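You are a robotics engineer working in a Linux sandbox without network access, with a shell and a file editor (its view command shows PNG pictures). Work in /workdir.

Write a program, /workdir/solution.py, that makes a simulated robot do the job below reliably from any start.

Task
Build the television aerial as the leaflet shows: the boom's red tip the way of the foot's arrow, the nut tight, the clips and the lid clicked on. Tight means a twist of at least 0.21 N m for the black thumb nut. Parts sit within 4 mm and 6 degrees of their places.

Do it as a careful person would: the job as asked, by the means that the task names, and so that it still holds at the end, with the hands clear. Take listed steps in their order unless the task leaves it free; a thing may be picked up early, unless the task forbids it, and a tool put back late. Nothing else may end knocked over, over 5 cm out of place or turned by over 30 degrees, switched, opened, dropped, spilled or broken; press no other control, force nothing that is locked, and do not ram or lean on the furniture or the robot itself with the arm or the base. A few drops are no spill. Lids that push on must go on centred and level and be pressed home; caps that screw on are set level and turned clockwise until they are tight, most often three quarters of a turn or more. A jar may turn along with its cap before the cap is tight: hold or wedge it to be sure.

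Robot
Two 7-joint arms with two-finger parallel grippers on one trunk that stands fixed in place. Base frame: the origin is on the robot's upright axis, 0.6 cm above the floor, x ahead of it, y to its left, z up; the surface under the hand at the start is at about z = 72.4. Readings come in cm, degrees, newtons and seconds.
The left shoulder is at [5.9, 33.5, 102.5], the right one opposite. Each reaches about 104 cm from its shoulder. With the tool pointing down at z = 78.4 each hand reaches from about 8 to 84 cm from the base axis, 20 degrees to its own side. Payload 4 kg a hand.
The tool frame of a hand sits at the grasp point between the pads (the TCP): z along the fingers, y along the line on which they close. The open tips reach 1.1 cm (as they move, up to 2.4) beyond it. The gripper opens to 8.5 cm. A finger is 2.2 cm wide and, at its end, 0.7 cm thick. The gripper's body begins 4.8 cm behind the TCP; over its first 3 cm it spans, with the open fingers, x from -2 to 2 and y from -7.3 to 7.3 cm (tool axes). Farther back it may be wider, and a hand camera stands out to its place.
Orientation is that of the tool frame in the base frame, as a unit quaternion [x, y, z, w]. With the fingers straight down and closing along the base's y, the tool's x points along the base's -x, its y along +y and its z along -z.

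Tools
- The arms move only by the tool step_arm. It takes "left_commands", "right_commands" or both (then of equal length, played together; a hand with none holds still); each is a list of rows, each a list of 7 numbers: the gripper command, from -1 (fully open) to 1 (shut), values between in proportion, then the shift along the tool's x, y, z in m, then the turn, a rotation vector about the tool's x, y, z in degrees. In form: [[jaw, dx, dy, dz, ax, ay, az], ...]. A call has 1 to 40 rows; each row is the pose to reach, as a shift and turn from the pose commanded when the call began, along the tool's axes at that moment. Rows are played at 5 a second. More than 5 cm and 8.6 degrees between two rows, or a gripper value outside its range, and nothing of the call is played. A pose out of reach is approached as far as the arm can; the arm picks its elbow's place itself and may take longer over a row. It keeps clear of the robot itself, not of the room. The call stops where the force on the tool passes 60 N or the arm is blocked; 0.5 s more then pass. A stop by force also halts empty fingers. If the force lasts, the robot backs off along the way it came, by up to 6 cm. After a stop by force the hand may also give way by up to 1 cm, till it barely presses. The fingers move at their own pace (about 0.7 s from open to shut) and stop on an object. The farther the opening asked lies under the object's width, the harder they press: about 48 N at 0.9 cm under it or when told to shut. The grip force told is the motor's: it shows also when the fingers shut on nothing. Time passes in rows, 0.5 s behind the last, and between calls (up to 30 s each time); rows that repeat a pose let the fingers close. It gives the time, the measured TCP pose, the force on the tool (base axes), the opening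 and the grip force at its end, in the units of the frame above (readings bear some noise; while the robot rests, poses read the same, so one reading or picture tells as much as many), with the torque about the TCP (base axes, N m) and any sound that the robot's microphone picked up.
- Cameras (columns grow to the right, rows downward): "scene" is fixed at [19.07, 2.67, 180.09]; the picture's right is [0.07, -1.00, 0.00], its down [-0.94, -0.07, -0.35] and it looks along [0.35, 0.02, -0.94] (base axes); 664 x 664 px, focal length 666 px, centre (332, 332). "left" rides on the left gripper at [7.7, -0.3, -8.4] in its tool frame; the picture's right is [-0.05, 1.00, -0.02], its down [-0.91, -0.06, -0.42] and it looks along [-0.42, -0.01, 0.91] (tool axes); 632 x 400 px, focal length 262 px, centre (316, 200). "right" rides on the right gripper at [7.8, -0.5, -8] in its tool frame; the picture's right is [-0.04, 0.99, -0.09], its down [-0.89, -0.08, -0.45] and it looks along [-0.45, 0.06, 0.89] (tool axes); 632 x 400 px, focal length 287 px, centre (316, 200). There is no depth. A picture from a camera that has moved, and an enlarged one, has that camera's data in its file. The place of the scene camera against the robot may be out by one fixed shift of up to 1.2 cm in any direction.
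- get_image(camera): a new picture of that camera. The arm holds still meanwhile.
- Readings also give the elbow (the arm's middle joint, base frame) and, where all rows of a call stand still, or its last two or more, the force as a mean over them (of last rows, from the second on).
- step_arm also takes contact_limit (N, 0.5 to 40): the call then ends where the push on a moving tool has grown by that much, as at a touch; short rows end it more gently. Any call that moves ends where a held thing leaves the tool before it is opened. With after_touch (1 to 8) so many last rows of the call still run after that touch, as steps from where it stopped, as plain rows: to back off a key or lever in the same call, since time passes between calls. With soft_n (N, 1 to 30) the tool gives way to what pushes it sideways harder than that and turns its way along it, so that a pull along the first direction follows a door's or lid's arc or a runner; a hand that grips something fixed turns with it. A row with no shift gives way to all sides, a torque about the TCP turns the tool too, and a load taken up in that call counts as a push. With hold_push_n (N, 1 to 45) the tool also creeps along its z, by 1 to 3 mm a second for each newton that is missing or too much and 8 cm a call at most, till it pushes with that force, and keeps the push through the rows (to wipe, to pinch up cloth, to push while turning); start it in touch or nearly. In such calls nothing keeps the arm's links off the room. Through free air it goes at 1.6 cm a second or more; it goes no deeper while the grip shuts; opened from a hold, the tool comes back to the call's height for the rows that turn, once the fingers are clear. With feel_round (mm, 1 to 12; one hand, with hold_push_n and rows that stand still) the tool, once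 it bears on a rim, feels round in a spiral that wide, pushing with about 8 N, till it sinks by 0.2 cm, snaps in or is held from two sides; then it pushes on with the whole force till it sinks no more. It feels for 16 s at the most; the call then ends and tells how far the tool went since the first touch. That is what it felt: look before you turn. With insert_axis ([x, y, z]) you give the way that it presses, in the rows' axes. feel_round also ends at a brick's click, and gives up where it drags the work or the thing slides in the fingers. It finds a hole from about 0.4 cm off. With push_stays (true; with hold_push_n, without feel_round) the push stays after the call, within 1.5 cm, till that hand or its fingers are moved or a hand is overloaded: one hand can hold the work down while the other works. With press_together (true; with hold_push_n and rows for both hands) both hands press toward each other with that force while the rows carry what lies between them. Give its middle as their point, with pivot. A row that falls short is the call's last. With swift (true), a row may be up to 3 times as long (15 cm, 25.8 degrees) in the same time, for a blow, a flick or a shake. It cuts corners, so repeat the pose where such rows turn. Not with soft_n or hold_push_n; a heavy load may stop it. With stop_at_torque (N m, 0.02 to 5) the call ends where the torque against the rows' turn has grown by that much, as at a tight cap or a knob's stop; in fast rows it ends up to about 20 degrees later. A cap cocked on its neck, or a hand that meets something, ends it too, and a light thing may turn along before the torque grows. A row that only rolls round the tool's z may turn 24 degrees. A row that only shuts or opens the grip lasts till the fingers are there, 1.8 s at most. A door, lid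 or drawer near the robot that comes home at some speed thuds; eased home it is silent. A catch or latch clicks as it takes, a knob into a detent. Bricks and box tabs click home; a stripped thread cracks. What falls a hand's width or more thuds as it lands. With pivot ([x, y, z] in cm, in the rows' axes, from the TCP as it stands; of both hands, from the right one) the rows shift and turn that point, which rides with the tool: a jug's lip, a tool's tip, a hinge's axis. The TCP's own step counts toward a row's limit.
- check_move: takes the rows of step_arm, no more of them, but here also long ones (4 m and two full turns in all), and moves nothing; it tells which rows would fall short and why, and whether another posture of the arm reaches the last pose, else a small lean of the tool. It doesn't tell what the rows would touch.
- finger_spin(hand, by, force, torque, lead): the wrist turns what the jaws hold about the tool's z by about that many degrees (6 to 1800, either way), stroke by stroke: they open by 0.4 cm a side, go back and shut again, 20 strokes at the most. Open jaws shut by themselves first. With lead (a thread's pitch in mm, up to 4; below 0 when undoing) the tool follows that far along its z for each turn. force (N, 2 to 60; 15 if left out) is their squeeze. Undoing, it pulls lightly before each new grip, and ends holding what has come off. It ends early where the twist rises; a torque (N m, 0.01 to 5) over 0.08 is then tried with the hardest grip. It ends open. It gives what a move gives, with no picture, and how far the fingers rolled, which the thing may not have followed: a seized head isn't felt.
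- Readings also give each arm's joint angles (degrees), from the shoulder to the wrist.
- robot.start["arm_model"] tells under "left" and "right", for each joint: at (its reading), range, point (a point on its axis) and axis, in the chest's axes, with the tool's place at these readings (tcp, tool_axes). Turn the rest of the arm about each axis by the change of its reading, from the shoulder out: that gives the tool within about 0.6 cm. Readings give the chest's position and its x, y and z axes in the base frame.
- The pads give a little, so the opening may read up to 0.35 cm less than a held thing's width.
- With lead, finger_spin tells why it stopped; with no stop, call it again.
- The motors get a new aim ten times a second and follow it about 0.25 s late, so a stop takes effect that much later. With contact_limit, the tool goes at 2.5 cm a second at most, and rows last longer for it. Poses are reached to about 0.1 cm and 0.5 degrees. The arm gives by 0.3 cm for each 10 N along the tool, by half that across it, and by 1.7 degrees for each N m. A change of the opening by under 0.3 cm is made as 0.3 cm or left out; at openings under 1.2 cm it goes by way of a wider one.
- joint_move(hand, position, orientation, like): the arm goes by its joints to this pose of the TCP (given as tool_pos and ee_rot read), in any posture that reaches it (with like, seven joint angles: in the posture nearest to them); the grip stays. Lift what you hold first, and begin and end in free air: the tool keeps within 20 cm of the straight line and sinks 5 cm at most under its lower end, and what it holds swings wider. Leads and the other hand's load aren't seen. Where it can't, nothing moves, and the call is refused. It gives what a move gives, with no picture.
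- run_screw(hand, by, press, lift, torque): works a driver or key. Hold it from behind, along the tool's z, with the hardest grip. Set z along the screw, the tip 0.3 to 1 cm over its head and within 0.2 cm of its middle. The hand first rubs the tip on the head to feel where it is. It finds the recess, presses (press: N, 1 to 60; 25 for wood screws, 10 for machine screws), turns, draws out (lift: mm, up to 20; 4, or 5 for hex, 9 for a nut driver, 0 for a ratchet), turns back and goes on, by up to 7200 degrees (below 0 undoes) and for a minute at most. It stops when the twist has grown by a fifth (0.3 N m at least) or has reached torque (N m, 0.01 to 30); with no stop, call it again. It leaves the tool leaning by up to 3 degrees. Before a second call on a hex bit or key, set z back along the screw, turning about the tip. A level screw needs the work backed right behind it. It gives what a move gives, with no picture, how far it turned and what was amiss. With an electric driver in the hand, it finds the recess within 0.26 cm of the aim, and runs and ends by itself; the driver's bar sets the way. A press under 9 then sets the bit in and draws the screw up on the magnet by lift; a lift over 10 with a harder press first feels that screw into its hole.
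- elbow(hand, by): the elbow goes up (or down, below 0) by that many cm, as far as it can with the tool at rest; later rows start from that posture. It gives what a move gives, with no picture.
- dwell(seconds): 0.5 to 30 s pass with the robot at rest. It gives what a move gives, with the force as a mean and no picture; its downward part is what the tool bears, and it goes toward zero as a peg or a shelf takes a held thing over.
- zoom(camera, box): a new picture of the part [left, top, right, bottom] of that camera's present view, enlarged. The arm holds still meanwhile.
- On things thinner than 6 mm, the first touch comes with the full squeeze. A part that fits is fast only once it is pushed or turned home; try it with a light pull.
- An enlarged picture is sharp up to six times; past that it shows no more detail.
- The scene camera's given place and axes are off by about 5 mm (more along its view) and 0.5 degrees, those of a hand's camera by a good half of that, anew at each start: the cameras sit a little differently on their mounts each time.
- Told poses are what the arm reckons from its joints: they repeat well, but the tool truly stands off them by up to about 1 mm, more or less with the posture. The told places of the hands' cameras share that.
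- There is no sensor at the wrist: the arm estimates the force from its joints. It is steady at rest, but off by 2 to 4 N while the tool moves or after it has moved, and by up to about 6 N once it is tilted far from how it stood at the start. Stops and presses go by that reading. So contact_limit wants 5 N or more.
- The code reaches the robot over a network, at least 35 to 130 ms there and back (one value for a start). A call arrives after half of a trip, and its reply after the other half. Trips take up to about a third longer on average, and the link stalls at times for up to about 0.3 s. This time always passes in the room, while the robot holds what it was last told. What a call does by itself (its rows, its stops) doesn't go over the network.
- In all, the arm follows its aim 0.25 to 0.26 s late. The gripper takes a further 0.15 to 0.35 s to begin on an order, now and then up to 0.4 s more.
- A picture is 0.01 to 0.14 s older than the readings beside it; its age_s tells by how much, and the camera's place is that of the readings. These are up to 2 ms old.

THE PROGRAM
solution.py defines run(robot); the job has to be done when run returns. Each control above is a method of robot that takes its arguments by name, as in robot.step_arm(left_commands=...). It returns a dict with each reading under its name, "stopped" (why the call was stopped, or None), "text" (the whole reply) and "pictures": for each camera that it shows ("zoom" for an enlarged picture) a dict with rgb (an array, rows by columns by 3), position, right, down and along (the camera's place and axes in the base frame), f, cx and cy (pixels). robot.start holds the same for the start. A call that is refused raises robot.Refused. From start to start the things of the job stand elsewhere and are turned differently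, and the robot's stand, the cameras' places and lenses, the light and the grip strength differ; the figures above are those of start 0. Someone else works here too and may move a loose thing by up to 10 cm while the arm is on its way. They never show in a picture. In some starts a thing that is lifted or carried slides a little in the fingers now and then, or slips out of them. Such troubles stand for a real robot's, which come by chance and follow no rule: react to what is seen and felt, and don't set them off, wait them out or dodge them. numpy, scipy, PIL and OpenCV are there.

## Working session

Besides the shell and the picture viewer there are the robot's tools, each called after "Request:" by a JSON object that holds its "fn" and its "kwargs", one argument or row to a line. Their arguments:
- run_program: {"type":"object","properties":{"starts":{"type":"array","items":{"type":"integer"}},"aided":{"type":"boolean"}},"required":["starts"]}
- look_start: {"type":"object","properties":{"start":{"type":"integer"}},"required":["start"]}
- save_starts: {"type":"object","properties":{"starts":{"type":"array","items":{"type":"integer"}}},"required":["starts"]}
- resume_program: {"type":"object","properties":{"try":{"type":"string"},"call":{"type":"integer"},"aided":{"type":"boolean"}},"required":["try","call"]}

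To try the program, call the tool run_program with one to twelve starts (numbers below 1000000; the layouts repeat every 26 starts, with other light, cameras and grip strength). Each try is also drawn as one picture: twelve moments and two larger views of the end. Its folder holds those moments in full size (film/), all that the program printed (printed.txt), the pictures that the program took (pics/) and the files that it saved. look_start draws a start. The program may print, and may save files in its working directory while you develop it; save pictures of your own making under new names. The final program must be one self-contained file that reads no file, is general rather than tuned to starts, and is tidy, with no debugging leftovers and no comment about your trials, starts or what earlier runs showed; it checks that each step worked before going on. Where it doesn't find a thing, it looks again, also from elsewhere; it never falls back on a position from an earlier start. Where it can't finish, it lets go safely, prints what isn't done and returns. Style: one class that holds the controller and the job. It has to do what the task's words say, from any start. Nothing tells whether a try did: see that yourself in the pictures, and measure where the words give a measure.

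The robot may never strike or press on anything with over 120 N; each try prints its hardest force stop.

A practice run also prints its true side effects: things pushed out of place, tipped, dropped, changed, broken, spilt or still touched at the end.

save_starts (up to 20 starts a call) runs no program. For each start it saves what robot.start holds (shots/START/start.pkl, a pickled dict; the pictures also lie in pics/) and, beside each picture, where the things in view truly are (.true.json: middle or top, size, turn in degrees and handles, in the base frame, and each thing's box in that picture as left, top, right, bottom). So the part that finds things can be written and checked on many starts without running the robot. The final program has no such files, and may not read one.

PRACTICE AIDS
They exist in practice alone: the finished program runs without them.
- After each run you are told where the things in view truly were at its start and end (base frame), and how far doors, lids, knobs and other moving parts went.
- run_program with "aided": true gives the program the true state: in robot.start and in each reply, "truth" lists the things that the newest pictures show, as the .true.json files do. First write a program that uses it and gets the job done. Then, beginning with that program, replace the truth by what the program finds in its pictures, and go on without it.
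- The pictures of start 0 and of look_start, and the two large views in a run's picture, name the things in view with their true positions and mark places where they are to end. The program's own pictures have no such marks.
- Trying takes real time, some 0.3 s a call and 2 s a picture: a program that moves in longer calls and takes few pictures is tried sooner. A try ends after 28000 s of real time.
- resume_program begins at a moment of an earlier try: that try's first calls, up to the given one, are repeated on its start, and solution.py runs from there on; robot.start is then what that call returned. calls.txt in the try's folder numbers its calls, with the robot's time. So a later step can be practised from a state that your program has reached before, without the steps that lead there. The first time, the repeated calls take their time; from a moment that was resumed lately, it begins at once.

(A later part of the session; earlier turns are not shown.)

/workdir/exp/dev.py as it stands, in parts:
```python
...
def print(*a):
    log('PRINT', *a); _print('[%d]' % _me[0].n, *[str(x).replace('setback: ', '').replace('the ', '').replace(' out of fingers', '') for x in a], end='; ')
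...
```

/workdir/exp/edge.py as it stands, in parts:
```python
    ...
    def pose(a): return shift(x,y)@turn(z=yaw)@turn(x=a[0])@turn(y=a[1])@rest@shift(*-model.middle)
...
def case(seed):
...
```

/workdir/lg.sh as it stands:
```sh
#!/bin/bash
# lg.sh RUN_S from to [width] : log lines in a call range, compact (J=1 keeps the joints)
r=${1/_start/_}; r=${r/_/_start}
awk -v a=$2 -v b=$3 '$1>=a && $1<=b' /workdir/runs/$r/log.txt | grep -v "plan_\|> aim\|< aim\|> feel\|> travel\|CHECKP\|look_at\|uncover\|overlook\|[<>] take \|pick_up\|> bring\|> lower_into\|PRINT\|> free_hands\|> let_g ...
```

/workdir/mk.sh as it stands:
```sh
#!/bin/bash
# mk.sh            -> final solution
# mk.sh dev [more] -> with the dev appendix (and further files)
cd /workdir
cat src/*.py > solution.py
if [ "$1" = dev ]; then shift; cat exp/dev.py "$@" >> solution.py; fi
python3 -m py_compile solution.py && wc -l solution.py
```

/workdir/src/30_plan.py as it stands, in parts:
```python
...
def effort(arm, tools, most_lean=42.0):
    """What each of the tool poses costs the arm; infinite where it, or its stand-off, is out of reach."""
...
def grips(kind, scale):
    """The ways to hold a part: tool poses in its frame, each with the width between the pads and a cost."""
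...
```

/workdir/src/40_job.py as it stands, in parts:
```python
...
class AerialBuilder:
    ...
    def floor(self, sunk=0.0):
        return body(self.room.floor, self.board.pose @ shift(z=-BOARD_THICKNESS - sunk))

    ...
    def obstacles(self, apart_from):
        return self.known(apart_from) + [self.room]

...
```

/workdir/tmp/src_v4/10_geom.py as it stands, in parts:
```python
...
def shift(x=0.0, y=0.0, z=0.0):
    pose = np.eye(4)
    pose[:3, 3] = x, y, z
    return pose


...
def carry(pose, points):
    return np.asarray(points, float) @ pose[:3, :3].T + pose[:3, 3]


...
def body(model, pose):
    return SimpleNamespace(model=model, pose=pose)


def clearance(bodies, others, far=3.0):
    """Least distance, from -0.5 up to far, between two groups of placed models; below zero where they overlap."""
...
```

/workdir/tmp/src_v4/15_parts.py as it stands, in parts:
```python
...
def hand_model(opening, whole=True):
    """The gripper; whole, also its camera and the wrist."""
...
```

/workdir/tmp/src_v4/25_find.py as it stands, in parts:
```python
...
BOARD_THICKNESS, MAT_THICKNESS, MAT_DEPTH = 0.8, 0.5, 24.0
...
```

```bash
cd /workdir/exp && cat > why2.py <<'E'
import sys, collections
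mod=__import__(sys.argv[1]); globals().update(vars(mod))
from builtins import print
LM=-.15
for seed in map(int,sys.argv[2:]):
    r,b,part,st,d=case(seed); print(d); ways=grips(part.kind,b.scale)
    for hand,arm in b.arms.items():
        T=part.pose@ways.poses; e=effort(arm,T,62); idx=np.flatnonzero(e<np.inf); c=collections.Counter(); best=(-9,)
        for i in idx:
            grip,opening=ways.poses[i],ways.widths[i]+0.9; pose=part.pose
            sunk = b.board.pose[2, 3] - carry(pose, part.model.points)[:, 2].min()
            ground = [b.floor(np.clip(sunk - BOARD_THICKNESS, 0, MAT_THICKNESS)),
              body(b.board.model, b.board.pose @ shift(z=-np.clip(sunk, 0, 0.3) * (sunk < 0.4)))]
            hands = [body(hand_model(round(opening, 1)), pose @ grip @ shift(z=-back)) for back in (0, 1.5, 4)]
            r=[]
            if clearance(hands[:1],ground[:1],LM)<LM: r.append('floor')
            if clearance(hands[:1],ground[1:],LM)<LM: r.append('board')
            if clearance(hands[:1],[body(part.model,pose)],.1)<.1: r.append('self')
            for o in b.obstacles(part):
                if clearance(hands,[o],1.0)<.1: r.append(getattr(o,'kind','room'))
            c[tuple(r)]+=1
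        print('  ',hand,len(idx),dict(c))
E
OMP_NUM_THREADS=1 python3 why2.py edge 48 190 238 272 3 165 221
```

```text
48 set103 balun@0 at -13.6 1.2 yaw 235 P(60.33 52.07 73.21 y-120.9 t24.4)
   left 42 {('floor', 'board', 'self'): 2, ('self', 'room'): 6, ('room',): 32, ('floor', 'self', 'room'): 2}
   right 0 {}
190 set107 lid@0 at 1.7 0.9 yaw 212 P(75.67 47.26 73.94 y-143.1 t15.9)
   left 32 {('floor', 'room'): 8, ('floor', 'board', 'room'): 2, ('room',): 20, ('board', 'room'): 2}
   right 0 {}
238 set116 balun@0 at 2.7 -8.2 yaw 305 P(88.21 30.74 73.38 y-58.5 t0.0)
   left 24 {('self', 'room'): 8, ('floor', 'self', 'room'): 2, ('board', 'self', 'room'): 2, ('floor', 'board', 'self', 'room'): 2, ('room',): 2, ('board', 'self', 'lid', 'room'): 3, ('self', 'lid', 'room'): 1, ('floor', 'board', 'self', 'lid', 'room'): 4}
   right 0 {}
272 set102 balun@0 at -9.0 1.1 yaw 86 P(76.33 52.21 73.14 y87.7 t33.6)
   left 40 {('self',): 14, ('board', 'self', 'lid'): 2, ('self', 'lid'): 2, ('floor', 'board', 'self', 'lid'): 2, ('floor', 'board', 'self', 'room'): 2, ('self', 'room'): 8, ('room',): 6, ('floor', 'board', 'lid'): 3, ('board', 'lid'): 1}
   right 0 {}
3 set121 dipole@-12.8 at -6.2 2.7 yaw 100 P(71.33 56.49 71.79 y104.9 t0.0)
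   left 131 {('room',): 53, ('reflector', 'room'): 11, ('board', 'self', 'reflector'): 7, ('board', 'reflector'): 43, ('reflector',): 5, ('board', 'reflector', 'room'): 4, ('self', 'room'): 7, ('self', 'reflector', 'room'): 1}
   right 0 {}
165 set115 lid@0 at -5.1 2.7 yaw 309 P(68.48 54.57 73.98 y-46.9 t12.9)
   left 34 {('room',): 29, ('floor', 'room'): 5}
   right 0 {}
221 set109 balun@0 at -1.0 1.0 yaw 115 P(88.18 41.69 73.30 y108.6 t20.1)
   left 4 {('self', 'room'): 1, ('room',): 3}
   right 0 {}
```

```bash
cd /workdir && ./mk.sh dev
```

```text
1885 solution.py
```

Request:
{"fn": "run_program", "kwargs": {
  "starts": [44,45,46,47,49,51,65,67,68]
}}

```text
start 44: the program ran to its end; ended at 1213 s after 637 calls; force stops 0; side effects: none; picture: runs/024_start44/film.png
truly, at the start (base frame, cm): aerial foot middle [71.4, 6.8, 76.7], turned -86.0 degrees; aerial boom middle [52.5, -1.5, 73.8], turned 86.0 degrees; green balun board middle [58.1, 14.3, 73.6], turned -23.0 degrees; black thumb nut middle [57.8, -17.5, 73.7], turned -5.0 degrees; long reflector rod middle [65.4, 33.7, 74.3], turned -103.0 degrees; folded dipole loop middle [65.4, 29.3, 74.4], turned -100.0 degrees; grey dipole lid middle [68.8, 19.4, 73.5], turned 83.0 degrees; blue director rod middle [54.4, -28.8, 74.3], turned -33.0 degrees; blue director rod middle [65.3, -37.8, 74.3], turned -71.0 degrees; yellow director rod middle [72.6, -30.0, 73.6], turned 43.0 degrees; yellow director rod middle [45.7, -19.3, 73.4], turned 170.0 degrees; orange director rod middle [43.1, -42.5, 72.8], turned 19.0 degrees; orange director rod middle [73.3, -44.6, 72.8], turned -54.0 degrees; green work board middle [63.2, -1.4, 72.5], turned -95.0 degrees
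truly, at the end (base frame, cm): aerial foot middle [36.6, 3.5, 75.9], turned 85.0 degrees; aerial boom middle [36.7, 3.7, 78.1], turned 86.0 degrees; black thumb nut middle [36.6, 3.5, 79.5], turned -136.0 degrees; long reflector rod middle [35.4, -13.8, 79.1], turned -95.0 degrees; folded dipole loop middle [35.8, -8.5, 79.2], turned -94.0 degrees; grey dipole lid middle [35.8, -8.5, 81.0], turned 86.0 degrees; blue director rod middle [36.1, -3.7, 79.1], turned -94.0 degrees; blue director rod middle [36.4, 0.2, 79.1], turned -94.0 degrees; yellow director rod middle [37.2, 11.6, 79.1], turned -94.0 degrees; yellow director rod middle [36.9, 7.5, 79.1], turned -94.0 degrees; orange director rod middle [37.5, 15.7, 79.1], turned -94.0 degrees; orange director rod middle [37.8, 19.8, 79.1], turned -93.0 degrees; red valve middle [63.7, 46.8, 76.2], turned -115.0 degrees; tall glass valve middle [69.8, 46.3, 77.8], turned -125.0 degrees; green work board middle [63.2, -1.4, 72.5], turned -95.0 degrees; aerial leaflet middle [89.8, -4.2, 84.6], turned -97.0 degrees
[457] yellow can't be handed over as it is held; [470] yellow can't be handed over as it is held; [483] yellow can't be handed over as it is held; [635] aerial is built; end: stage 15 calls 637 t 1212.8 cpu 92 MB 372

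start 45: the program ran to its end; ended at 1230 s after 627 calls; force stops 0; side effects: none; picture: runs/024_start45/film.png
truly, at the start (base frame, cm): aerial foot middle [74.0, 14.4, 76.7], turned -149.0 degrees; aerial boom middle [59.2, 13.5, 73.7], turned 98.0 degrees; green balun board middle [63.4, 32.7, 73.5], turned -127.0 degrees; black thumb nut middle [66.3, -4.6, 73.7], turned 91.0 degrees; long reflector rod middle [77.3, 55.3, 73.6], turned -73.0 degrees; folded dipole loop middle [68.4, 46.3, 74.4], turned 109.0 degrees; grey dipole lid middle [72.5, 38.8, 73.4], turned 44.0 degrees; blue director rod middle [66.9, -12.8, 74.2], turned 94.0 degrees; blue director rod middle [77.7, -21.1, 73.6], turned -105.0 degrees; yellow director rod middle [67.0, -27.6, 72.9], turned -60.0 degrees; yellow director rod middle [63.7, -9.4, 74.2], turned -73.0 degrees; orange director rod middle [66.0, -21.3, 74.2], turned -81.0 degrees; orange director rod middle [84.2, -15.2, 73.6], turned -87.0 degrees; green work board middle [69.9, 15.6, 72.4], turned -85.0 degrees
truly, at the end (base frame, cm): aerial foot middle [44.0, 2.0, 75.9], turned 95.0 degrees; aerial boom middle [43.9, 2.2, 78.2], turned 96.0 degrees; black thumb nut middle [44.0, 2.0, 79.6], turned 41.0 degrees; long reflector rod middle [45.7, -15.6, 79.2], turned 96.0 degrees; folded dipole loop middle [45.2, -10.2, 79.4], turned 96.0 degrees; grey dipole lid middle [45.2, -10.2, 81.2], turned 96.0 degrees; blue director rod middle [44.7, -5.3, 79.2], turned 96.0 degrees; blue director rod middle [44.3, -1.3, 79.2], turned -85.0 degrees; yellow director rod middle [43.1, 10.2, 79.2], turned -84.0 degrees; yellow director rod middle [43.5, 6.1, 79.2], turned -84.0 degrees;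 orange director rod middle [42.7, 14.4, 79.2], turned -85.0 degrees; orange director rod middle [42.3, 18.6, 79.2], turned -84.0 degrees; red valve middle [62.0, 63.1, 76.2], turned -105.0 degrees; tall glass valve middle [68.1, 63.7, 77.9], turned -115.0 degrees; black metal valve middle [61.5, 69.0, 76.0], turned -45.0 degrees
[298] lid slipped; [625] aerial is built; end: stage 15 calls 627 t 1230.3 cpu 88 MB 380

start 46: the program ran to its end; ended at 363 s after 254 calls; force stops 0; side effects: none; picture: runs/024_start46/film.png
truly, at the start (base frame, cm): aerial foot middle [70.4, 12.5, 76.9], turned 144.0 degrees; aerial boom middle [53.9, 8.9, 73.9], turned 95.0 degrees; green balun board middle [57.6, 31.5, 73.7], turned -14.0 degrees; black thumb nut middle [62.4, -8.5, 73.8], turned -154.0 degrees; long reflector rod middle [61.4, 49.2, 74.4], turned 104.0 degrees; folded dipole loop middle [59.8, 41.4, 74.6], turned 82.0 degrees; grey dipole lid middle [67.4, 32.8, 73.6], turned 118.0 degrees; blue director rod middle [45.1, -12.4, 72.9], turned 20.0 degrees; blue director rod middle [81.5, -27.8, 73.7], turned -38.0 degrees; yellow director rod middle [73.2, -30.4, 73.6], turned -85.0 degrees; yellow director rod middle [53.1, -34.2, 72.9], turned 84.0 degrees; orange director rod middle [58.3, -14.5, 73.7], turned 156.0 degrees; orange director rod middle [76.6, -21.8, 74.4], turned -79.0 degrees; green work board middle [65.0, 10.2, 72.6], turned -85.0 degrees; aerial leaflet middle [91.5, 10.5, 84.6], turned -84.0 degrees
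truly, at the end (base frame, cm): aerial foot middle [38.1, 2.7, 76.1], turned 95.0 degrees; aerial boom middle [38.1, 3.1, 78.4], turned 95.0 degrees; green balun board middle [57.6, 31.4, 73.7], turned -14.0 degrees; black thumb nut middle [40.4, -3.3, 74.4], turned -107.0 degrees; long reflector rod middle [61.4, 49.2, 74.4], turned 104.0 degrees; folded dipole loop middle [59.8, 41.4, 74.6], turned 82.0 degrees; grey dipole lid middle [67.3, 32.8, 73.6], turned 118.0 degrees; blue director rod middle [63.5, -21.1, 73.7], turned -38.0 degrees; blue director rod middle [81.5, -27.8, 73.7], turned -41.0 degrees; yellow director rod middle [73.2, -30.5, 73.6], turned -85.0 degrees; yellow director rod middle [53.1, -34.2, 72.9], turned 84.0 degrees; orange director rod middle [58.3, -14.5, 73.7], turned 159.0 degrees; orange director rod middle [76.5, -21.8, 74.4], turned -79.0 degrees; red valve middle [57.2, 57.9, 76.3], turned -105.0 degrees; tall glass valve middle [63.3, 58.4, 78.0], turned -115.0 degrees; black metal valve middle [56.7, 63.9, 76.1], turned -45.0 degrees
[177] nut slipped; [204] fingers missed nut; [213] fingers missed nut; [222] fingers missed nut; [231] fingers missed nut; [243] fingers missed nut; [252] fingers missed nut; [252] not done: nut, dipole, reflector, balun, lid, blue, blue, yellow, yellow, orange, orange; end: stage 5 calls 254 t 363.0 cpu 74 MB 389

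start 47: the program ran to its end; ended at 1140 s after 612 calls; force stops 0; side effects: none; picture: runs/024_start47/film.png
truly, at the start (base frame, cm): aerial foot middle [70.8, 10.3, 77.4], turned -55.0 degrees; aerial boom middle [55.9, 10.6, 74.1], turned 94.0 degrees; green balun board middle [60.4, 33.9, 73.9], turned -145.0 degrees; black thumb nut middle [60.8, 22.9, 74.0], turned 132.0 degrees; long reflector rod middle [68.4, 51.4, 74.7], turned -85.0 degrees; folded dipole loop middle [64.1, 43.8, 74.8], turned 95.0 degrees; grey dipole lid middle [67.8, 37.1, 73.8], turned -178.0 degrees; blue director rod middle [61.0, -16.1, 74.7], turned -79.0 degrees; blue director rod middle [86.3, -27.8, 73.2], turned -69.0 degrees; yellow director rod middle [80.2, -13.3, 73.9], turned -98.0 degrees; yellow director rod middle [57.9, -27.3, 73.9], turned -115.0 degrees; orange director rod middle [63.4, -11.7, 74.7], turned 106.0 degrees; orange director rod middle [60.2, -3.7, 73.9], turned 4.0 degrees; green work board middle [66.9, 12.9, 72.7], turned -85.0 degrees; red valve middle [59.2, 60.2, 76.6], turned -105.0 degrees
truly, at the end (base frame, cm): aerial foot middle [40.8, 2.9, 76.7], turned 95.0 degrees; aerial boom middle [40.8, 3.2, 79.3], turned 95.0 degrees; black thumb nut middle [40.8, 2.9, 80.8], turned 94.0 degrees; long reflector rod middle [42.4, -17.1, 80.4], turned -85.0 degrees; folded dipole loop middle [41.9, -10.9, 80.6], turned 95.0 degrees; grey dipole lid middle [41.9, -10.9, 82.6], turned 95.0 degrees; blue director rod middle [41.5, -5.3, 80.4], turned -85.0 degrees; blue director rod middle [41.1, -0.8, 80.4], turned -85.0 degrees; yellow director rod middle [40.0, 12.3, 80.4], turned -85.0 degrees; yellow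 director rod middle [40.4, 7.6, 80.4], turned -86.0 degrees; orange director rod middle [39.7, 17.0, 80.4], turned 95.0 degrees; orange director rod middle [39.3, 21.8, 80.4], turned -85.0 degrees; red valve middle [59.2, 60.2, 76.6], turned -105.0 degrees; tall glass valve middle [65.6, 60.8, 78.3], turned -115.0 degrees
[147] foot has been moved; [611] aerial is built; end: stage 15 calls 612 t 1140.5 cpu 90 MB 373

start 49: the program ran to its end; ended at 1207 s after 637 calls; force stops 0; side effects: none; picture: runs/024_start49/film.png
truly, at the start (base frame, cm): aerial foot middle [64.5, 11.4, 78.6], turned -72.0 degrees; aerial boom middle [53.4, 6.1, 75.7], turned 95.0 degrees; green balun board middle [58.3, 27.2, 75.5], turned 39.0 degrees; black thumb nut middle [80.6, -21.3, 75.6], turned 116.0 degrees; long reflector rod middle [66.5, 49.5, 75.2], turned 94.0 degrees; folded dipole loop middle [60.8, 37.2, 76.3], turned -165.0 degrees; grey dipole lid middle [69.1, 43.5, 75.4], turned 164.0 degrees; blue director rod middle [61.1, -21.6, 76.2], turned -87.0 degrees; blue director rod middle [81.5, -33.0, 75.4], turned -85.0 degrees; yellow director rod middle [64.8, -31.8, 75.5], turned -80.0 degrees; yellow director rod middle [58.8, -27.3, 76.2], turned 109.0 degrees; orange director rod middle [40.1, -15.1, 74.7], turned 41.0 degrees; orange director rod middle [63.7, -7.9, 75.5], turned 43.0 degrees; green work board middle [64.4, 7.4, 74.4], turned -85.0 degrees
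truly, at the end (base frame, cm): aerial foot middle [37.6, 3.2, 77.9], turned 96.0 degrees; aerial boom middle [37.6, 3.5, 80.2], turned 96.0 degrees; black thumb nut middle [37.6, 3.2, 81.6], turned 160.0 degrees; long reflector rod middle [39.5, -14.5, 81.2], turned 96.0 degrees; folded dipole loop middle [38.9, -9.1, 81.3], turned -84.0 degrees; grey dipole lid middle [38.9, -9.1, 83.2], turned -84.0 degrees; blue director rod middle [38.4, -4.1, 81.2], turned -84.0 degrees; blue director rod middle [38.0, -0.1, 81.2], turned -83.0 degrees; yellow director rod middle [36.7, 11.6, 81.2], turned -83.0 degrees; yellow director rod middle [37.2, 7.4, 81.2], turned 96.0 degrees; orange director rod middle [35.8, 20.0, 81.2], turned -83.0 degrees; orange director rod middle [36.2, 15.8, 81.2], turned -83.0 degrees; red valve middle [56.7, 55.0, 78.1], turned -105.0 degrees; black metal valve middle [56.2, 60.9, 77.9], turned -45.0 degrees; tall glass valve middle [62.8, 55.5, 79.7], turned -115.0 degrees; gold valve middle [55.6, 66.8, 78.1], turned -75.0 degrees
[308] lid slipped; [338] lid slipped; [635] aerial is built; end: stage 15 calls 637 t 1206.7 cpu 67 MB 376

start 51: the program ran to its end; ended at 1321 s after 677 calls; force stops 0; side effects: none; picture: runs/024_start51/film.png
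truly, at the start (base frame, cm): aerial foot middle [70.6, 9.8, 77.4], turned 4.0 degrees; aerial boom middle [58.7, 6.5, 74.5], turned 89.0 degrees; green balun board middle [66.2, 28.0, 74.3], turned 65.0 degrees; black thumb nut middle [64.5, -4.2, 74.4], turned -98.0 degrees; long reflector rod middle [70.2, 45.3, 74.3], turned -58.0 degrees; folded dipole loop middle [69.3, 35.3, 75.1], turned -77.0 degrees; grey dipole lid middle [65.7, 21.1, 74.2], turned 159.0 degrees; blue director rod middle [46.7, -11.7, 73.5], turned 167.0 degrees; blue director rod middle [78.5, -36.4, 73.5], turned -93.0 degrees; yellow director rod middle [59.9, -18.9, 75.0], turned 96.0 degrees; yellow director rod middle [58.7, -29.3, 74.3], turned 166.0 degrees; orange director rod middle [74.5, -16.2, 75.0], turned 164.0 degrees; orange director rod middle [85.6, -23.2, 73.7], turned 12.0 degrees; green work board middle [69.5, 6.5, 73.1], turned -91.0 degrees
truly, at the end (base frame, cm): aerial foot middle [42.6, 3.2, 76.6], turned 89.0 degrees; aerial boom middle [42.6, 3.6, 78.9], turned 89.0 degrees; black thumb nut middle [42.6, 3.2, 80.3], turned 15.0 degrees; long reflector rod middle [42.4, -14.4, 79.9], turned 89.0 degrees; folded dipole loop middle [42.4, -9.0, 80.1], turned -91.0 degrees; grey dipole lid middle [42.4, -9.0, 81.9], turned 89.0 degrees; blue director rod middle [42.5, -4.0, 79.9], turned -91.0 degrees; blue director rod middle [42.5, 0.0, 79.9], turned -90.0 degrees; yellow director rod middle [42.6, 7.5, 79.9], turned 89.0 degrees; yellow director rod middle [42.7, 11.7, 79.9], turned -90.0 degrees; orange director rod middle [42.7, 15.9, 79.9], turned 90.0 degrees; orange director rod middle [42.7, 20.1, 79.9], turned -90.0 degrees; red valve middle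 [62.0, 55.6, 76.5], turned -140.0 degrees; black metal valve middle [67.4, 60.6, 76.9], turned -51.0 degrees; tall glass valve middle [73.6, 54.2, 78.8], turned -121.0 degrees
[242] reflector isn't where it was; [421] blue slipped; [596] no way to grip orange; [608] orange slipped; [675] aerial is built; end: stage 15 calls 677 t 1320.7 cpu 75 MB 442

start 65: the program ran to its end; ended at 1068 s after 624 calls; force stops 0; side effects: ae board was pushed out of place; picture: runs/024_start65/film.png
truly, at the start (base frame, cm): aerial foot middle [71.5, 4.5, 77.9], turned 82.0 degrees; aerial boom middle [57.4, 2.3, 74.6], turned 85.0 degrees; green balun board middle [65.8, 25.0, 74.4], turned 95.0 degrees; black thumb nut middle [79.9, -23.2, 74.5], turned 98.0 degrees; long reflector rod middle [70.5, 39.0, 75.2], turned 82.0 degrees; folded dipole loop middle [71.1, 32.2, 75.3], turned -79.0 degrees; grey dipole lid middle [75.6, 25.5, 74.3], turned -173.0 degrees; blue director rod middle [58.5, -26.4, 75.2], turned 109.0 degrees; blue director rod middle [69.6, -39.7, 74.2], turned -88.0 degrees; yellow director rod middle [76.9, -32.9, 74.4], turned -84.0 degrees; yellow director rod middle [56.9, -33.2, 75.2], turned -58.0 degrees; orange director rod middle [43.2, -19.5, 73.7], turned -180.0 degrees; orange director rod middle [71.9, -23.5, 74.4], turned 5.0 degrees
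truly, at the end (base frame, cm): aerial foot middle [41.0, 3.0, 77.8], turned 85.0 degrees; aerial boom middle [41.0, 3.4, 80.4], turned 86.0 degrees; black thumb nut middle [41.0, 3.0, 81.9], turned 11.0 degrees; long reflector rod middle [39.6, -16.4, 81.5], turned 86.0 degrees; folded dipole loop middle [40.0, -10.4, 81.7], turned -94.0 degrees; grey dipole lid middle [40.0, -10.4, 83.7], turned -94.0 degrees; blue director rod middle [40.4, -4.9, 81.5], turned 86.0 degrees; blue director rod middle [40.7, -0.5, 81.5], turned -93.0 degrees; yellow director rod middle [66.0, -31.8, 74.4], turned 179.0 degrees; yellow director rod middle [45.3, -34.4, 75.2], turned -55.0 degrees; orange director rod middle [49.1, -16.7, 74.4], turned 177.0 degrees; orange director rod middle [60.3, -23.9, 74.4], turned 24.0 degrees; red valve middle [69.1, 49.7, 77.1], turned -115.0 degrees; black metal valve middle [69.6, 55.8, 76.9], turned -55.0 degrees; tall glass valve middle [75.4, 49.2, 78.8], turned -125.0 degrees; green work board middle [54.4, 0.9, 73.2], turned -92.0 degrees
[171] nut isn't where it was; [224] dipole isn't where it was; [285] reflector isn't where it was; [347] balun isn't where it was; [387] lid isn't where it was; [450] blue isn't where it was; [553] yellow isn't where it was; [579] fingers missed yellow; [588] fingers missed yellow; [598] fingers missed yellow; [606] fingers met something over yellow; [614] fingers met something over yellow; [622] fingers met something over yellow; [622] not done: yellow, yellow, orange, orange; end: stage 12 calls 624 t 1068.3 cpu 73 MB 321

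start 67: the program ran to its end; ended at 1222 s after 624 calls; force stops 0; side effects: none; picture: runs/024_start67/film.png
truly, at the start (base frame, cm): aerial foot middle [67.9, 16.5, 78.3], turned 78.0 degrees; aerial boom middle [50.9, 9.0, 75.4], turned 94.0 degrees; green balun board middle [55.1, 35.7, 75.2], turned 142.0 degrees; black thumb nut middle [74.5, -25.3, 75.3], turned -40.0 degrees; long reflector rod middle [58.9, 53.2, 74.8], turned 94.0 degrees; folded dipole loop middle [60.8, 40.9, 76.0], turned -140.0 degrees; grey dipole lid middle [57.5, 6.3, 75.1], turned -26.0 degrees; blue director rod middle [58.7, -16.9, 75.9], turned -105.0 degrees; blue director rod middle [72.1, -21.8, 75.9], turned -92.0 degrees; yellow director rod middle [65.5, -31.0, 74.5], turned 106.0 degrees; yellow director rod middle [55.4, -12.1, 75.9], turned 96.0 degrees; orange director rod middle [54.6, -22.8, 75.9], turned -88.0 degrees; orange director rod middle [74.6, -12.2, 75.2], turned 41.0 degrees; green work board middle [62.1, 12.2, 74.1], turned -86.0 degrees; aerial leaflet middle [89.9, 16.5, 87.0], turned -88.0 degrees
truly, at the end (base frame, cm): aerial foot middle [35.7, 2.9, 77.5], turned 95.0 degrees; aerial boom middle [35.7, 3.2, 79.8], turned 94.0 degrees; black thumb nut middle [35.7, 2.9, 81.1], turned -162.0 degrees; long reflector rod middle [37.0, -14.5, 80.8], turned 94.0 degrees; folded dipole loop middle [36.6, -9.1, 80.9], turned -86.0 degrees; grey dipole lid middle [36.6, -9.1, 82.7], turned -86.0 degrees; blue director rod middle [36.3, -4.3, 80.8], turned -85.0 degrees; blue director rod middle [36.0, -0.3, 80.8], turned -86.0 degrees; yellow director rod middle [35.1, 11.1, 80.8], turned -85.0 degrees; yellow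 director rod middle [35.4, 7.0, 80.8], turned 95.0 degrees; orange director rod middle [34.8, 15.3, 80.8], turned -86.0 degrees; orange director rod middle [34.5, 19.4, 80.8], turned -85.0 degrees; red valve middle [55.6, 59.9, 77.8], turned -106.0 degrees; tall glass valve middle [61.7, 60.3, 79.5], turned -116.0 degrees
[191] nut isn't in its seat; [622] aerial is built; end: stage 15 calls 624 t 1222.1 cpu 62 MB 364

start 68: the program ran to its end; ended at 1135 s after 579 calls; force stops 1, the hardest at 60 N; side effects: none; picture: runs/024_start68/film.png
truly, at the start (base frame, cm): aerial foot middle [71.1, 4.0, 78.5], turned 170.0 degrees; aerial boom middle [58.2, -0.2, 75.6], turned 87.0 degrees; green balun board middle [68.9, 20.7, 75.4], turned -18.0 degrees; black thumb nut middle [62.3, -15.4, 75.6], turned 122.0 degrees; long reflector rod middle [71.6, 35.1, 76.1], turned 73.0 degrees; folded dipole loop middle [70.5, 28.4, 76.3], turned -102.0 degrees; grey dipole lid middle [75.3, 21.4, 75.3], turned 103.0 degrees; blue director rod middle [58.6, -23.9, 76.1], turned 84.0 degrees; blue director rod middle [62.7, -39.7, 75.5], turned -142.0 degrees; yellow director rod middle [58.1, -29.3, 76.1], turned -108.0 degrees; yellow director rod middle [77.1, -32.3, 75.5], turned 126.0 degrees; orange director rod middle [73.8, -23.7, 76.1], turned 177.0 degrees; orange director rod middle [78.4, -44.4, 74.8], turned -42.0 degrees; green work board middle [69.2, -0.4, 74.3], turned -93.0 degrees
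truly, at the end (base frame, cm): aerial foot middle [42.5, 4.0, 77.7], turned 87.0 degrees; aerial boom middle [42.6, 4.2, 80.0], turned 88.0 degrees; black thumb nut middle [42.5, 4.0, 81.3], turned 4.0 degrees; long reflector rod middle [41.9, -13.4, 81.0], turned 88.0 degrees; folded dipole loop middle [42.1, -8.1, 81.1], turned -92.0 degrees; grey dipole lid middle [42.1, -8.1, 82.9], turned 87.0 degrees; blue director rod middle [42.3, -3.2, 81.0], turned 88.0 degrees; blue director rod middle [42.4, 0.7, 81.0], turned -93.0 degrees; yellow director rod middle [42.7, 8.0, 81.0], turned -92.0 degrees; yellow director rod middle [42.9, 12.2, 81.0], turned -92.0 degrees; orange director rod middle [43.1, 16.3, 81.0], turned 87.0 degrees; orange director rod middle [43.2, 20.4, 81.0], turned 88.0 degrees; red valve middle [68.6, 47.9, 77.9], turned -113.0 degrees; black metal valve middle [68.9, 53.7, 77.7], turned -53.0 degrees; green work board middle [69.2, -0.4, 74.3], turned -93.0 degrees; gold valve middle [69.2, 59.4, 77.9], turned -83.0 degrees
[338] blue can't be handed over as it is held; [502] fingers missed orange; [507] orange isn't where it was; [577] aerial is built; end: stage 15 calls 579 t 1135.1 cpu 65 MB 345
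```

```bash
cd /workdir && ./lg.sh 024_65 112 142 200
```

```text
112 . joint r 0 T(60.93 -12.88 78.88 y86 l0,0) F [-0.2,0.3,1.3] w 0.8 g 49.6 
113 . r 10 {6.0} T(61.00 -12.84 76.31 y85 l-0,0) F [-0.4,0.2,1.6] w 0.8 g 50.1 
114 . r 2 T(60.99 -12.85 76.31 y85 l-0,0) F [-0.4,0.1,1.8] w 2.05 g 0.0 
115 . r 6 T(61.00 -12.74 82.83 y85 l-0,0) F [-0.2,1.3,0.9] w 2.05 g 0.0 
115 > move_aside boomP(57.42 2.04 73.61 y85.4 t0.1)
116 . joint r 0 T(61.95 -29.02 104.01 y0 l0,0) F [-0.2,1.2,0.4] w 2.05 g 0.0 
117 . joint l 0 T(57.48 1.97 82.87 y-95 l0,0) F [-1.6,1.3,-0.7] w 8.53 g 0.0 
117 > inspect left boomP(57.42 2.04 73.61 y85.4 t0.1)
119 refit boomP(57.39 2.02 73.58 y85.4 t0.1) sc 0.91 sc 0.91 n242 mv [-0.03 -0.02 -0.03] 0.1
119 refit orangeP(63.23 -15.89 74.43 y175.2 t89.8) False sc 0.00 n0 mv [0. 0. 0.] 0.0 
119 refit balunP(65.81 25.05 73.66 y94.7 t0.1) False sc 0.00 n0 mv [0. 0. 0.] 0.0 
119 > close_on left boomP(57.39 2.02 73.58 y85.4 t0.1) 296 3.07
120 . l 2 T(57.49 2.01 82.92 y-95 l0,-0) F [-1.2,0.5,-0.4] w 3.05 g 0.1 
121 . l 17 {6.0} T(57.32 2.05 76.41 y-95 l-0,0) F [-1.8,0.6,0.1] w 3.05 g 0.1 
122 . l 2 T(57.31 2.06 76.39 y-95 l-0,0) F [-2.1,0.6,-0.2] w 1.6 g 50.0 
123 . l 11 {10.0} T(57.31 2.02 80.41 y-95 l-0,0) F [-1.0,0.8,-4.1] w 1.6 g 50.0 
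123 > set_down left
123 > free_place left
123 < free_place P(32.48 7.61 72.95 y85.5 t0.0)
124 . joint l 0 T(32.49 7.64 78.32 y-95 l-0,0) F [0.0,0.2,-3.3] w 1.6 g 50.2 
125 . l 10 {6.0} T(32.50 7.66 75.66 y-94 l0,-0) F [-1.9,1.4,1.9] w 1.6 g 49.0 STOP row 10: touch 
126 . l 2 T(32.50 7.66 75.67 y-94 l0,-0) F [-1.3,1.5,1.6] w 2.85 g 0.0 
127 . l 6 T(32.46 7.62 82.16 y-94 l0,-0) F [-1.0,0.2,-1.8] w 2.85 g 0.0 
127 > carry_foot P(50.21 3.48 73.71 y81.6 t0.1) P(50.21 3.48 73.71 y85.5 t0.0) P(41.14 3.00 72.91 y85.5 t0.0)
128 . joint l 0 T(32.51 7.58 88.36 y-94 l0,-0) F [-1.4,1.3,-2.1] w 2.85 g 0.0 
129 . joint l 0 T(71.70 5.68 88.36 y-99 l-2,-10) F [-3.6,-0.1,-0.9] w 2.85 g 0.0 
130 . joint l 0 T(71.70 5.64 85.40 y-99 l-2,-10) F [-1.7,1.5,0.0] w 2.85 g 0.0 
130 > inspect left footP(71.56 4.60 73.71 y81.6 t0.1)
131 . l 2 T(71.71 5.65 85.39 y-99 l-2,-10) F [-1.8,1.5,-0.3] w 8.53 g 0.0 
133 refit footP(71.52 4.53 73.65 y81.6 t0.1) sc 0.91 sc 0.91 n524 mv [-0.05 -0.06 -0.06] 0.1
133 > close_on left footP(71.52 4.53 73.65 y81.6 t0.1) 21 4.06
134 . l 2 T(71.71 5.65 85.39 y-99 l-2,-10) F [-1.8,1.6,-0.2] w 4.12 g 0.0 
135 . l 17 {6.0} T(71.50 4.49 78.89 y-98 l-1,-10) F [-1.7,1.0,-1.2] w 4.12 g 0.1 
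136 . l 2 T(71.50 4.49 78.90 y-98 l-1,-10) F [-3.2,1.2,-0.6] w 2.52 g 49.6 
137 . l 1 T(71.49 4.50 78.91 y-98 l-2,-10) F [2.0,-1.2,-13.1] w 2.52 g 49.7 
138 . l 1 T(71.33 4.57 78.90 y-98 l-2,-10) F [2.6,-1.2,-11.8] w 2.52 g 50.5 
139 . l 1 T(71.08 4.65 78.92 y-98 l-2,-10) F [0.4,-0.5,-12.7] w 2.52 g 49.9 
140 . l 1 T(71.00 4.64 78.92 y-98 l-2,-10) F [-2.7,2.4,-2.6] w 2.52 g 49.8 STOP row 1: the arm was blocked 
141 . l 14 T(55.69 3.84 78.94 y-98 l-2,-10) F [4.1,1.7,-5.4] w 2.52 g 49.5 
142 . l 14 T(40.84 2.98 78.99 y-95 l-1,-10) F [0.0,0.6,-16.2] w 2.52 g 49.9 
```

```bash
cd /workdir && ./lg.sh 024_46 175 214 200; grep -n "STOP" runs/024_start68/log.txt | grep -v touch | cut -c1-260
```

```text
175 . r 11 {10.0} T(62.27 -8.58 79.91 y15 l-0,-1) F [-0.9,-2.7,0.7] w 2.69 g 81.4 
175 < fetch right
175 > seat right nut@0
176 . joint r 0 T(62.23 -8.54 84.97 y15 l-0,-1) F [-0.8,0.3,0.7] w 2.69 g 81.8 
177 . joint r 0 T(43.92 1.74 84.85 y42 l-0,-0) F [-3.4,1.2,0.7] w 0.0 g 66.1 STOP stopped: the held thing left the tool [heard: thud]
177 RAISE the nut slipped out of the fingers
177 > recover
177 > withdraw
178 . r 5 T(44.30 1.54 89.93 y41 l-0,-0) F [-2.2,-1.9,1.2] w 0.0 g 65.7 
178 > hunt nutP(43.93 1.76 81.92 y26.8 t0.5)
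178 > views_over [43.93 1.76 81.92]
179 . joint r 0 T(42.96 -5.25 103.50 y0 l14,0) F [-1.1,-0.5,0.9] w 0.0 g 65.2 
180 . r 2 T(42.93 -5.21 103.48 y0 l14,-0) F [-2.6,-0.5,0.8] w 8.51 g 0.0 
186 . joint r 0 T(34.94 1.74 103.49 y-0 l13,0) F [-1.9,-2.0,2.2] w 8.51 g 0.0 
192 . joint r 0 T(42.93 9.72 103.50 y0 l14,-0) F [0.0,-1.5,1.0] w 8.51 g 0.0 
197 < views_over [view view view]
197 find nut [185,191,197] {near: array([43.93,1.76,81.92]),tumbled: True,height: 0.0} NONE cpu 2
197 find nut [185,191,197] {near: array([43.93,1.76,81.92]),tumbled: True,height: np.float64(6.7829999999999995)} nutT(38.71 -13.20 80.81 y-141 l77,8) cpu 2
197 > install nut@0
197 > place_foot
197 > fetch nut P(38.05 2.67 79.08 y95.1 t0.2)
198 . joint r 0 T(40.20 -12.61 89.03 y6 l-2,-3) F [-1.4,-1.5,1.9] w 8.51 g 0.1 
198 > inspect right nutT(38.71 -13.20 80.81 y-141 l77,8)
200 refit nutT(38.95 -13.41 80.72 y-141 l67,6) sc 0.73 sc 0.73 n136 mv [ 0.24 -0.21 -0.09] 10.6 sc 0.65 n106 mv [ 0.06 -0.05 -0.33] 0.7
200 > close_on right nutT(38.95 -13.41 80.72 y-141 l67,6) 601 4.21
201 . r 2 T(40.19 -12.56 89.02 y7 l-2,-3) F [-0.3,-1.3,0.6] w 4.24 g 0.0 
202 . r 18 {6.0} T(40.45 -13.22 82.19 y6 l-13,-5) F [-0.9,-3.2,1.6] w 4.24 g 0.0 
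203 . r 2 T(40.47 -13.15 82.21 y6 l-13,-5) F [-0.5,-1.5,1.2] w 0.0 g 65.7 
204 . r 2 T(40.47 -13.16 82.21 y6 l-13,-5) F [-0.5,-1.5,1.0] w 4.24 g 0.0 
204 RAISE the fingers missed the nut
204 > recover
204 > withdraw
205 . r 5 T(41.54 -12.73 87.05 y6 l-13,-5) F [-0.2,-2.5,1.1] w 4.24 g 0.1 
205 > install nut@0
205 > place_foot
205 > fetch nut P(38.05 2.67 79.08 y95.1 t0.2)
206 . joint r 0 T(40.48 -12.78 88.73 y6 l-3,-4) F [-2.0,0.6,0.8] w 4.24 g 0.2 
206 > inspect right nutT(38.95 -13.41 80.72 y-141 l67,6)
207 . r 2 T(40.45 -12.81 88.75 y6 l-3,-4) F [-1.8,-1.8,2.4] w 8.51 g 0.2 
209 refit nutT(38.95 -13.45 80.59 y-141 l65,5) sc 0.73 sc 0.73 n130 mv [-0.01 -0.04 -0.12] 1.8 sc 0.64 n110 mv [ 0.05 -0.04 -0.33] 0.2
209 > close_on right nutT(38.95 -13.45 80.59 y-141 l65,5) 607 4.21
210 . r 2 T(40.45 -12.80 88.76 y6 l-3,-4) F [-1.9,-1.8,2.5] w 4.24 g 0.1 
211 . r 18 {6.0} T(40.19 -13.17 82.09 y6 l-4,-4) F [-1.9,0.5,1.8] w 4.24 g 0.1 
212 . r 2 T(40.15 -13.21 82.06 y6 l-5,-4) F [0.3,-0.7,0.4] w 0.0 g 65.2 
213 . r 2 T(40.15 -13.21 82.06 y6 l-5,-4) F [0.3,-0.7,0.5] w 4.19 g 0.0 
213 RAISE the fingers missed the nut
213 > recover
213 > withdraw
214 . r 5 T(40.55 -12.86 87.00 y6 l-5,-4) F [-1.4,-0.2,1.7] w 4.19 g 0.0 
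214 > install nut@0
214 > place_foot
214 > fetch nut P(38.05 2.67 79.08 y95.1 t0.2)
249: 169  420.4    . finge r 0 {'by': 1800, 'lead': 1.0, 'torque': 0.45} T(42.20 3.46 83.57 y-38 l0,1) F [-1.2, 0.7, 1.5] Tz -0.03 w 3.84 g 0.1 J [54, 40, 14, 91, -12, 50, -73] tw-83 E [23, -11, 135] STOP the twist at the wrist rose to the torque asked for ['f
250: 170  432.5    . finge r 0 {'by': 1800, 'lead': 1.0, 'torque': 0.45} T(42.17 3.47 83.55 y-40 l0,0) F [-0.2, 0.9, -0.9] Tz -0.02 w 3.84 g 0.0 J [54, 40, 15, 90, -12, 50, -76] tw-86 E [22, -11, 135] STOP the twist at the wrist rose to the torque asked for ['
1096: 501 1024.5        . step_ r 2  T(74.78 -40.96 77.76 y-46 l24,-2) F [-0.1, 1.9, -1.9] Tz -0.25 w 0.0 g 40.0 J [-6, 53, 2, 80, -7, 23, -34] tw-37 E [40, -37, 128] STOP row 1 (right hand): the force on the tool passed its limit at 60 N (the readings are fro
```

```bash
cd /workdir && J=1 ./lg.sh 024_65 136 146 330; sed -n 137,142p runs/024_start65/calls.txt | cut -c1-300; for r in 023_22 023_24 023_39 023_40 024_44 024_47 024_49 024_51 024_67 024_68; do n=$(grep -m1 "close_on.*foot" runs/${r/_/_start}/log.txt | awk '{print $1}'); echo $r; ./lg.sh $r $((n+3)) $((n+8)) 100 | grep "^[0-9]* \. " | cut -d' ' -f4-12 | tr '\n' '|'; echo; done
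```

```text
136 . l 2 T(71.50 4.49 78.90 y-98 l-1,-10) F [-3.2,1.2,-0.6] w 2.52 g 49.6 J [18,70,-2,33,-8,75,81] tw-81 E [44,21,117] 
137 . l 1 T(71.49 4.50 78.91 y-98 l-2,-10) F [2.0,-1.2,-13.1] w 2.52 g 49.7 J [18,70,-2,33,-8,75,81] tw-81 E [44,21,117] 
138 . l 1 T(71.33 4.57 78.90 y-98 l-2,-10) F [2.6,-1.2,-11.8] w 2.52 g 50.5 J [18,70,-2,34,-8,75,81] tw-81 E [44,21,117] 
139 . l 1 T(71.08 4.65 78.92 y-98 l-2,-10) F [0.4,-0.5,-12.7] w 2.52 g 49.9 J [19,70,-2,34,-8,75,81] tw-81 E [44,21,117] 
140 . l 1 T(71.00 4.64 78.92 y-98 l-2,-10) F [-2.7,2.4,-2.6] w 2.52 g 49.8 J [19,70,-2,35,-8,74,81] tw-81 E [43,21,117] STOP row 1: the arm was blocked 
141 . l 14 T(55.69 3.84 78.94 y-98 l-2,-10) F [4.1,1.7,-5.4] w 2.52 g 49.5 J [22,50,-5,81,-8,47,77] tw-80 E [36,21,130] 
142 . l 14 T(40.84 2.98 78.99 y-95 l-1,-10) F [0.0,0.6,-16.2] w 2.52 g 49.9 J [31,38,-6,108,-11,29,69] tw-75 E [29,20,136] 
143 . l 10 {8.0} T(40.89 2.93 78.98 y-95 l-1,-10) F [-5.4,3.4,-1.2] w 2.52 g 49.7 J [31,38,-6,108,-11,29,69] tw-74 E [29,20,136] STOP row 6: touch 
144 . l 2 T(40.90 2.92 79.00 y-95 l-1,-10) F [-0.7,1.3,0.7] w 3.8 g 0.0 J [30,38,-6,109,-11,29,69] tw-75 E [29,20,136] 
145 . l 6 T(41.16 4.06 85.46 y-95 l-1,-10) F [-2.8,1.6,-2.6] w 3.8 g 0.1 J [29,30,-6,106,-10,39,68] tw-71 E [25,23,139] 
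146 . l 2 T(41.14 4.08 85.45 y-95 l-1,-10) F [-2.3,1.7,-2.3] w 8.53 g 0.1 J [29,30,-6,106,-10,39,68] tw-71 E [25,23,139] 
137 168.9 s step_arm
138 169.7 s step_arm
139 170.6 s step_arm
140 171.9 s step_arm
141 175.3 s step_arm
142 178.7 s step_arm
023_22
2 T(65.81 7.79 79.52 y-79 l2,-9) F [-2.6,-0.8,0.5] w|1 T(65.65 7.87 79.52 y-79 l2,-9) F [0.8,-2.0,-11.8] w|1 T(65.47 7.95 79.58 y-79 l1,-9) F [0.2,-0.1,-15.9] w|1 T(65.21 8.02 79.59 y-79 l1,-9) F [0.7,-0.3,-15.1] w|1 T(65.02 8.03 79.56 y-79 l1,-9) F [-1.8,-0.4,-6.1] w|14 T(49.31 5.26 79.47 y-79 l1,-9) F [0.7,-0.6,-16.6] w|
023_24
2 T(76.62 -6.27 78.13 y78 l4,19) F [2.1,0.8,4.5] w|1 T(76.61 -6.27 78.13 y78 l4,19) F [2.5,2.4,-11.1] w|1 T(76.48 -6.30 78.11 y77 l4,19) F [1.3,4.3,-8.4] w|1 T(76.36 -6.37 78.11 y77 l4,19) F [4.2,6.2,-8.4] w|1 T(76.15 -6.41 78.10 y77 l4,19) F [3.2,-1.3,-1.6] w|17 T(59.03 -2.33 78.13 y77 l4,19) F [18.4,-7.5,-7.2] w|
023_39
2 T(71.54 4.50 78.94 y-98 l-1,-10) F [1.9,0.7,0.9] w|1 T(71.47 4.48 78.94 y-98 l-1,-10) F [0.0,2.6,-8.4] w|1 T(71.34 4.47 78.98 y-98 l-2,-10) F [2.3,0.7,-10.0] w|1 T(71.09 4.57 79.03 y-98 l-2,-10) F [2.6,0.1,-10.6] w|1 T(70.94 4.55 78.97 y-98 l-2,-10) F [-0.7,0.7,-6.3] w|14 T(55.14 3.83 79.04 y-98 l-3,-10) F [0.2,0.4,-14.1] w|
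023_40
2 T(67.31 -20.24 79.60 y-80 l-0,-0) F [-0.3,1.0,4.2] w|1 T(67.11 -20.26 79.59 y-80 l-0,-0) F [-1.5,-0.7,-13.7] w|1 T(67.01 -20.30 79.60 y-80 l-0,-0) F [-1.7,-0.9,-15.0] w|1 T(66.87 -20.31 79.61 y-80 l-0,-0) F [1.4,1.7,-18.8] w|1 T(66.66 -20.42 79.58 y-80 l0,-0) F [2.0,1.7,-3.4] w|18 T(50.68 -7.40 79.51 y-80 l-0,-0) F [-0.7,-3.5,-11.4] w|
024_44
2 T(71.50 6.87 77.92 y93 l0,0) F [1.7,-0.5,0.9] w|1 T(71.45 6.93 78.22 y93 l0,0) F [1.1,-0.3,-7.8] w|19 T(50.01 4.38 78.75 y94 l-0,-0) F [1.6,-2.2,-9.9] w|19 T(44.93 4.00 78.27 y-22 l0,0) F [0.9,0.1,-9.4] w|18 T(35.88 3.04 78.35 y-94 l0,0) F [0.3,1.0,-8.8] w|12 {8.0} T(35.93 2.98 77.10 y-94 l-0,-0) F [0.9,0.2,-9.6]|
024_47
2 T(70.74 10.29 78.49 y125 l6,-9) F [-1.6,0.8,2.3] w|1 T(70.73 10.30 78.49 y125 l6,-9) F [4.6,-1.0,-10.0] w|1 T(70.54 10.34 78.50 y125 l6,-8) F [5.5,-0.7,-12.9] w|1 T(70.29 10.40 78.53 y126 l5,-8) F [3.2,-2.4,-11.8] w|1 T(70.17 10.43 78.51 y125 l5,-8) F [9.2,-3.2,-19.7] w|19 T(49.04 5.35 78.56 y125 l4,-8) F [0.3,-0.3,-32.1] w|
024_49
2 T(64.48 11.52 79.80 y108 l-0,0) F [2.2,-2.3,3.6] w|1 T(64.26 11.62 79.84 y108 l-0,0) F [0.0,-2.4,-14.0] w|1 T(64.21 11.66 80.21 y108 l-1,0) F [1.5,-0.5,-16.4] w|17 T(46.29 5.65 81.28 y105 l0,-0) F [0.5,-1.7,-17.2] w|17 T(46.01 5.77 80.22 y-29 l0,0) F [0.0,-1.3,-16.1] w|16 T(37.42 3.01 80.23 y-85 l-0,-0) F [1.8,-1.0,-15.5] w|
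024_51
2 T(70.56 9.86 78.59 y4 l0,0) F [0.1,0.7,2.7] w|1 T(70.36 9.96 78.61 y4 l-0,0) F [-0.3,1.1,-8.5] w|1 T(70.18 9.96 78.62 y4 l-1,0) F [0.4,0.8,-9.2] w|1 T(69.90 10.09 78.60 y4 l-1,0) F [1.3,0.0,-9.6] w|1 T(69.82 10.13 78.60 y4 l-2,0) F [-0.2,0.9,1.0] w|19 T(51.38 5.24 78.59 y20 l-0,1) F [1.0,0.7,-6.1] w|
024_67
2 T(67.89 16.62 79.31 y-102 l0,0) F [-0.5,1.1,3.3] w|1 T(67.68 16.68 79.29 y-102 l0,0) F [0.6,0.4,-13.4] w|1 T(67.59 16.71 79.31 y-102 l0,0) F [0.2,-0.5,-16.6] w|1 T(67.32 16.78 79.38 y-102 l-1,1) F [1.6,-0.4,-16.9] w|1 T(67.08 16.81 79.35 y-102 l-0,1) F [-5.8,1.8,-5.0] w|17 T(49.29 8.97 79.30 y-102 l-1,0) F [-1.9,0.7,-16.3] w|
024_68
2 T(71.12 4.09 79.73 y-11 l10,-2) F [2.2,1.0,0.0] w|1 T(71.06 4.10 80.16 y-11 l10,-2) F [2.2,1.6,-7.5] w|19 T(51.23 3.28 80.38 y-21 l9,-3) F [0.5,1.1,-7.2] w|18 T(42.06 3.08 80.16 y-93 l-1,-10) F [0.4,1.4,-8.3] w|11 {8.0} T(42.16 3.04 78.96 y-93 l-0,-10) F [1.5,0.4,-6.5]|2 T(42.16 3.03 78.98 y-93 l-0,-10) F [2.1,1.0,0.9] w|
```

```bash
cd /workdir && ./lg.sh 024_68 494 512 330; cd exp; python3 rl.py 024_46:185 024_46:200_close 024_46:191
```

```text
494 . joint r 0 T(72.08 -40.95 83.02 y-47 l25,-1) F [-1.3,2.0,-0.1] w 0.0 g 45.5 
494 > inspect right orangeP(77.48 -45.43 74.70 y47.9 t90.6)
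495 . r 2 T(72.12 -40.89 83.01 y-47 l25,-1) F [-1.2,2.0,0.0] w 8.51 g 0.0 
497 refit orangeP(77.41 -45.46 74.90 y47.4 t92.1) sc 0.79 sc 0.79 n274 mv [-0.07 -0.03 0.2 ] 1.5
497 > close_on right orangeP(77.41 -45.46 74.90 y47.4 t92.1) 12543 2.21
498 . r 2 T(72.12 -40.89 83.01 y-47 l25,-1) F [-1.3,1.9,0.0] w 2.24 g 0.1 
499 . r 17 {6.0} T(74.84 -40.96 77.60 y-46 l24,-2) F [-1.2,0.8,0.7] w 2.24 g 0.1 STOP row 17: touch 
500 . r 1 T(74.71 -40.88 77.69 y-46 l24,-2) F [-0.3,1.3,-0.5] w 2.24 g 0.7 
501 . r 2 T(74.78 -40.96 77.76 y-46 l24,-2) F [-0.1,1.9,-1.9] w 0.0 g 40.0 STOP row 1: the force on the tool passed its limit at 60 N (the readings are from after the stop) 
502 . r 2 T(74.75 -40.97 77.69 y-46 l24,-2) F [-0.1,2.0,-1.4] w 2.2 g 0.0 
502 RAISE the fingers missed the orange
502 > recover
502 > withdraw
503 . r 5 T(72.68 -40.79 82.19 y-46 l24,-2) F [-0.6,1.7,-2.2] w 2.2 g 0.0 
503 > install orange@17.6
503 > place_foot
503 > fetch orange P(43.22 20.52 79.35 y87.6 t0.1)
504 . joint r 0 T(73.53 -42.07 83.27 y-45 l16,7) F [0.3,1.4,0.0] w 2.2 g 0.1 
504 > inspect right orangeP(77.41 -45.46 74.90 y47.4 t92.1)
505 . r 2 T(73.53 -42.05 83.29 y-45 l16,7) F [0.3,1.3,-0.1] w 8.51 g 0.0 
507 refit orangeP(78.36 -43.39 72.99 y52.6 t7.4) sc 0.38 sc 0.38 n256 mv [-0.35 0.36 0.02] 3.1 sc 0.35 n298 mv [ 0.19 0.31 -0.11] 16.4 sc 0.35 n222 mv [-0.33 0.2 0.24] 8.2 sc 0.38 n190 mv [ 0.27 0.33 -0.09] 10.6
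507 RAISE the orange isnt where it was
507 > recover
507 > withdraw
508 . r 5 T(72.23 -42.64 88.09 y-45 l16,7) F [-0.7,0.2,-0.8] w 8.51 g 0.0 
508 > hunt orangeP(77.41 -45.46 74.90 y47.4 t92.1)
508 > views_over [ 77.41 -45.46 74.9 ]
509 . joint r 0 T(71.01 -28.93 103.51 y0 l18,0) F [0.3,-0.6,0.2] w 8.51 g 0.1 
```

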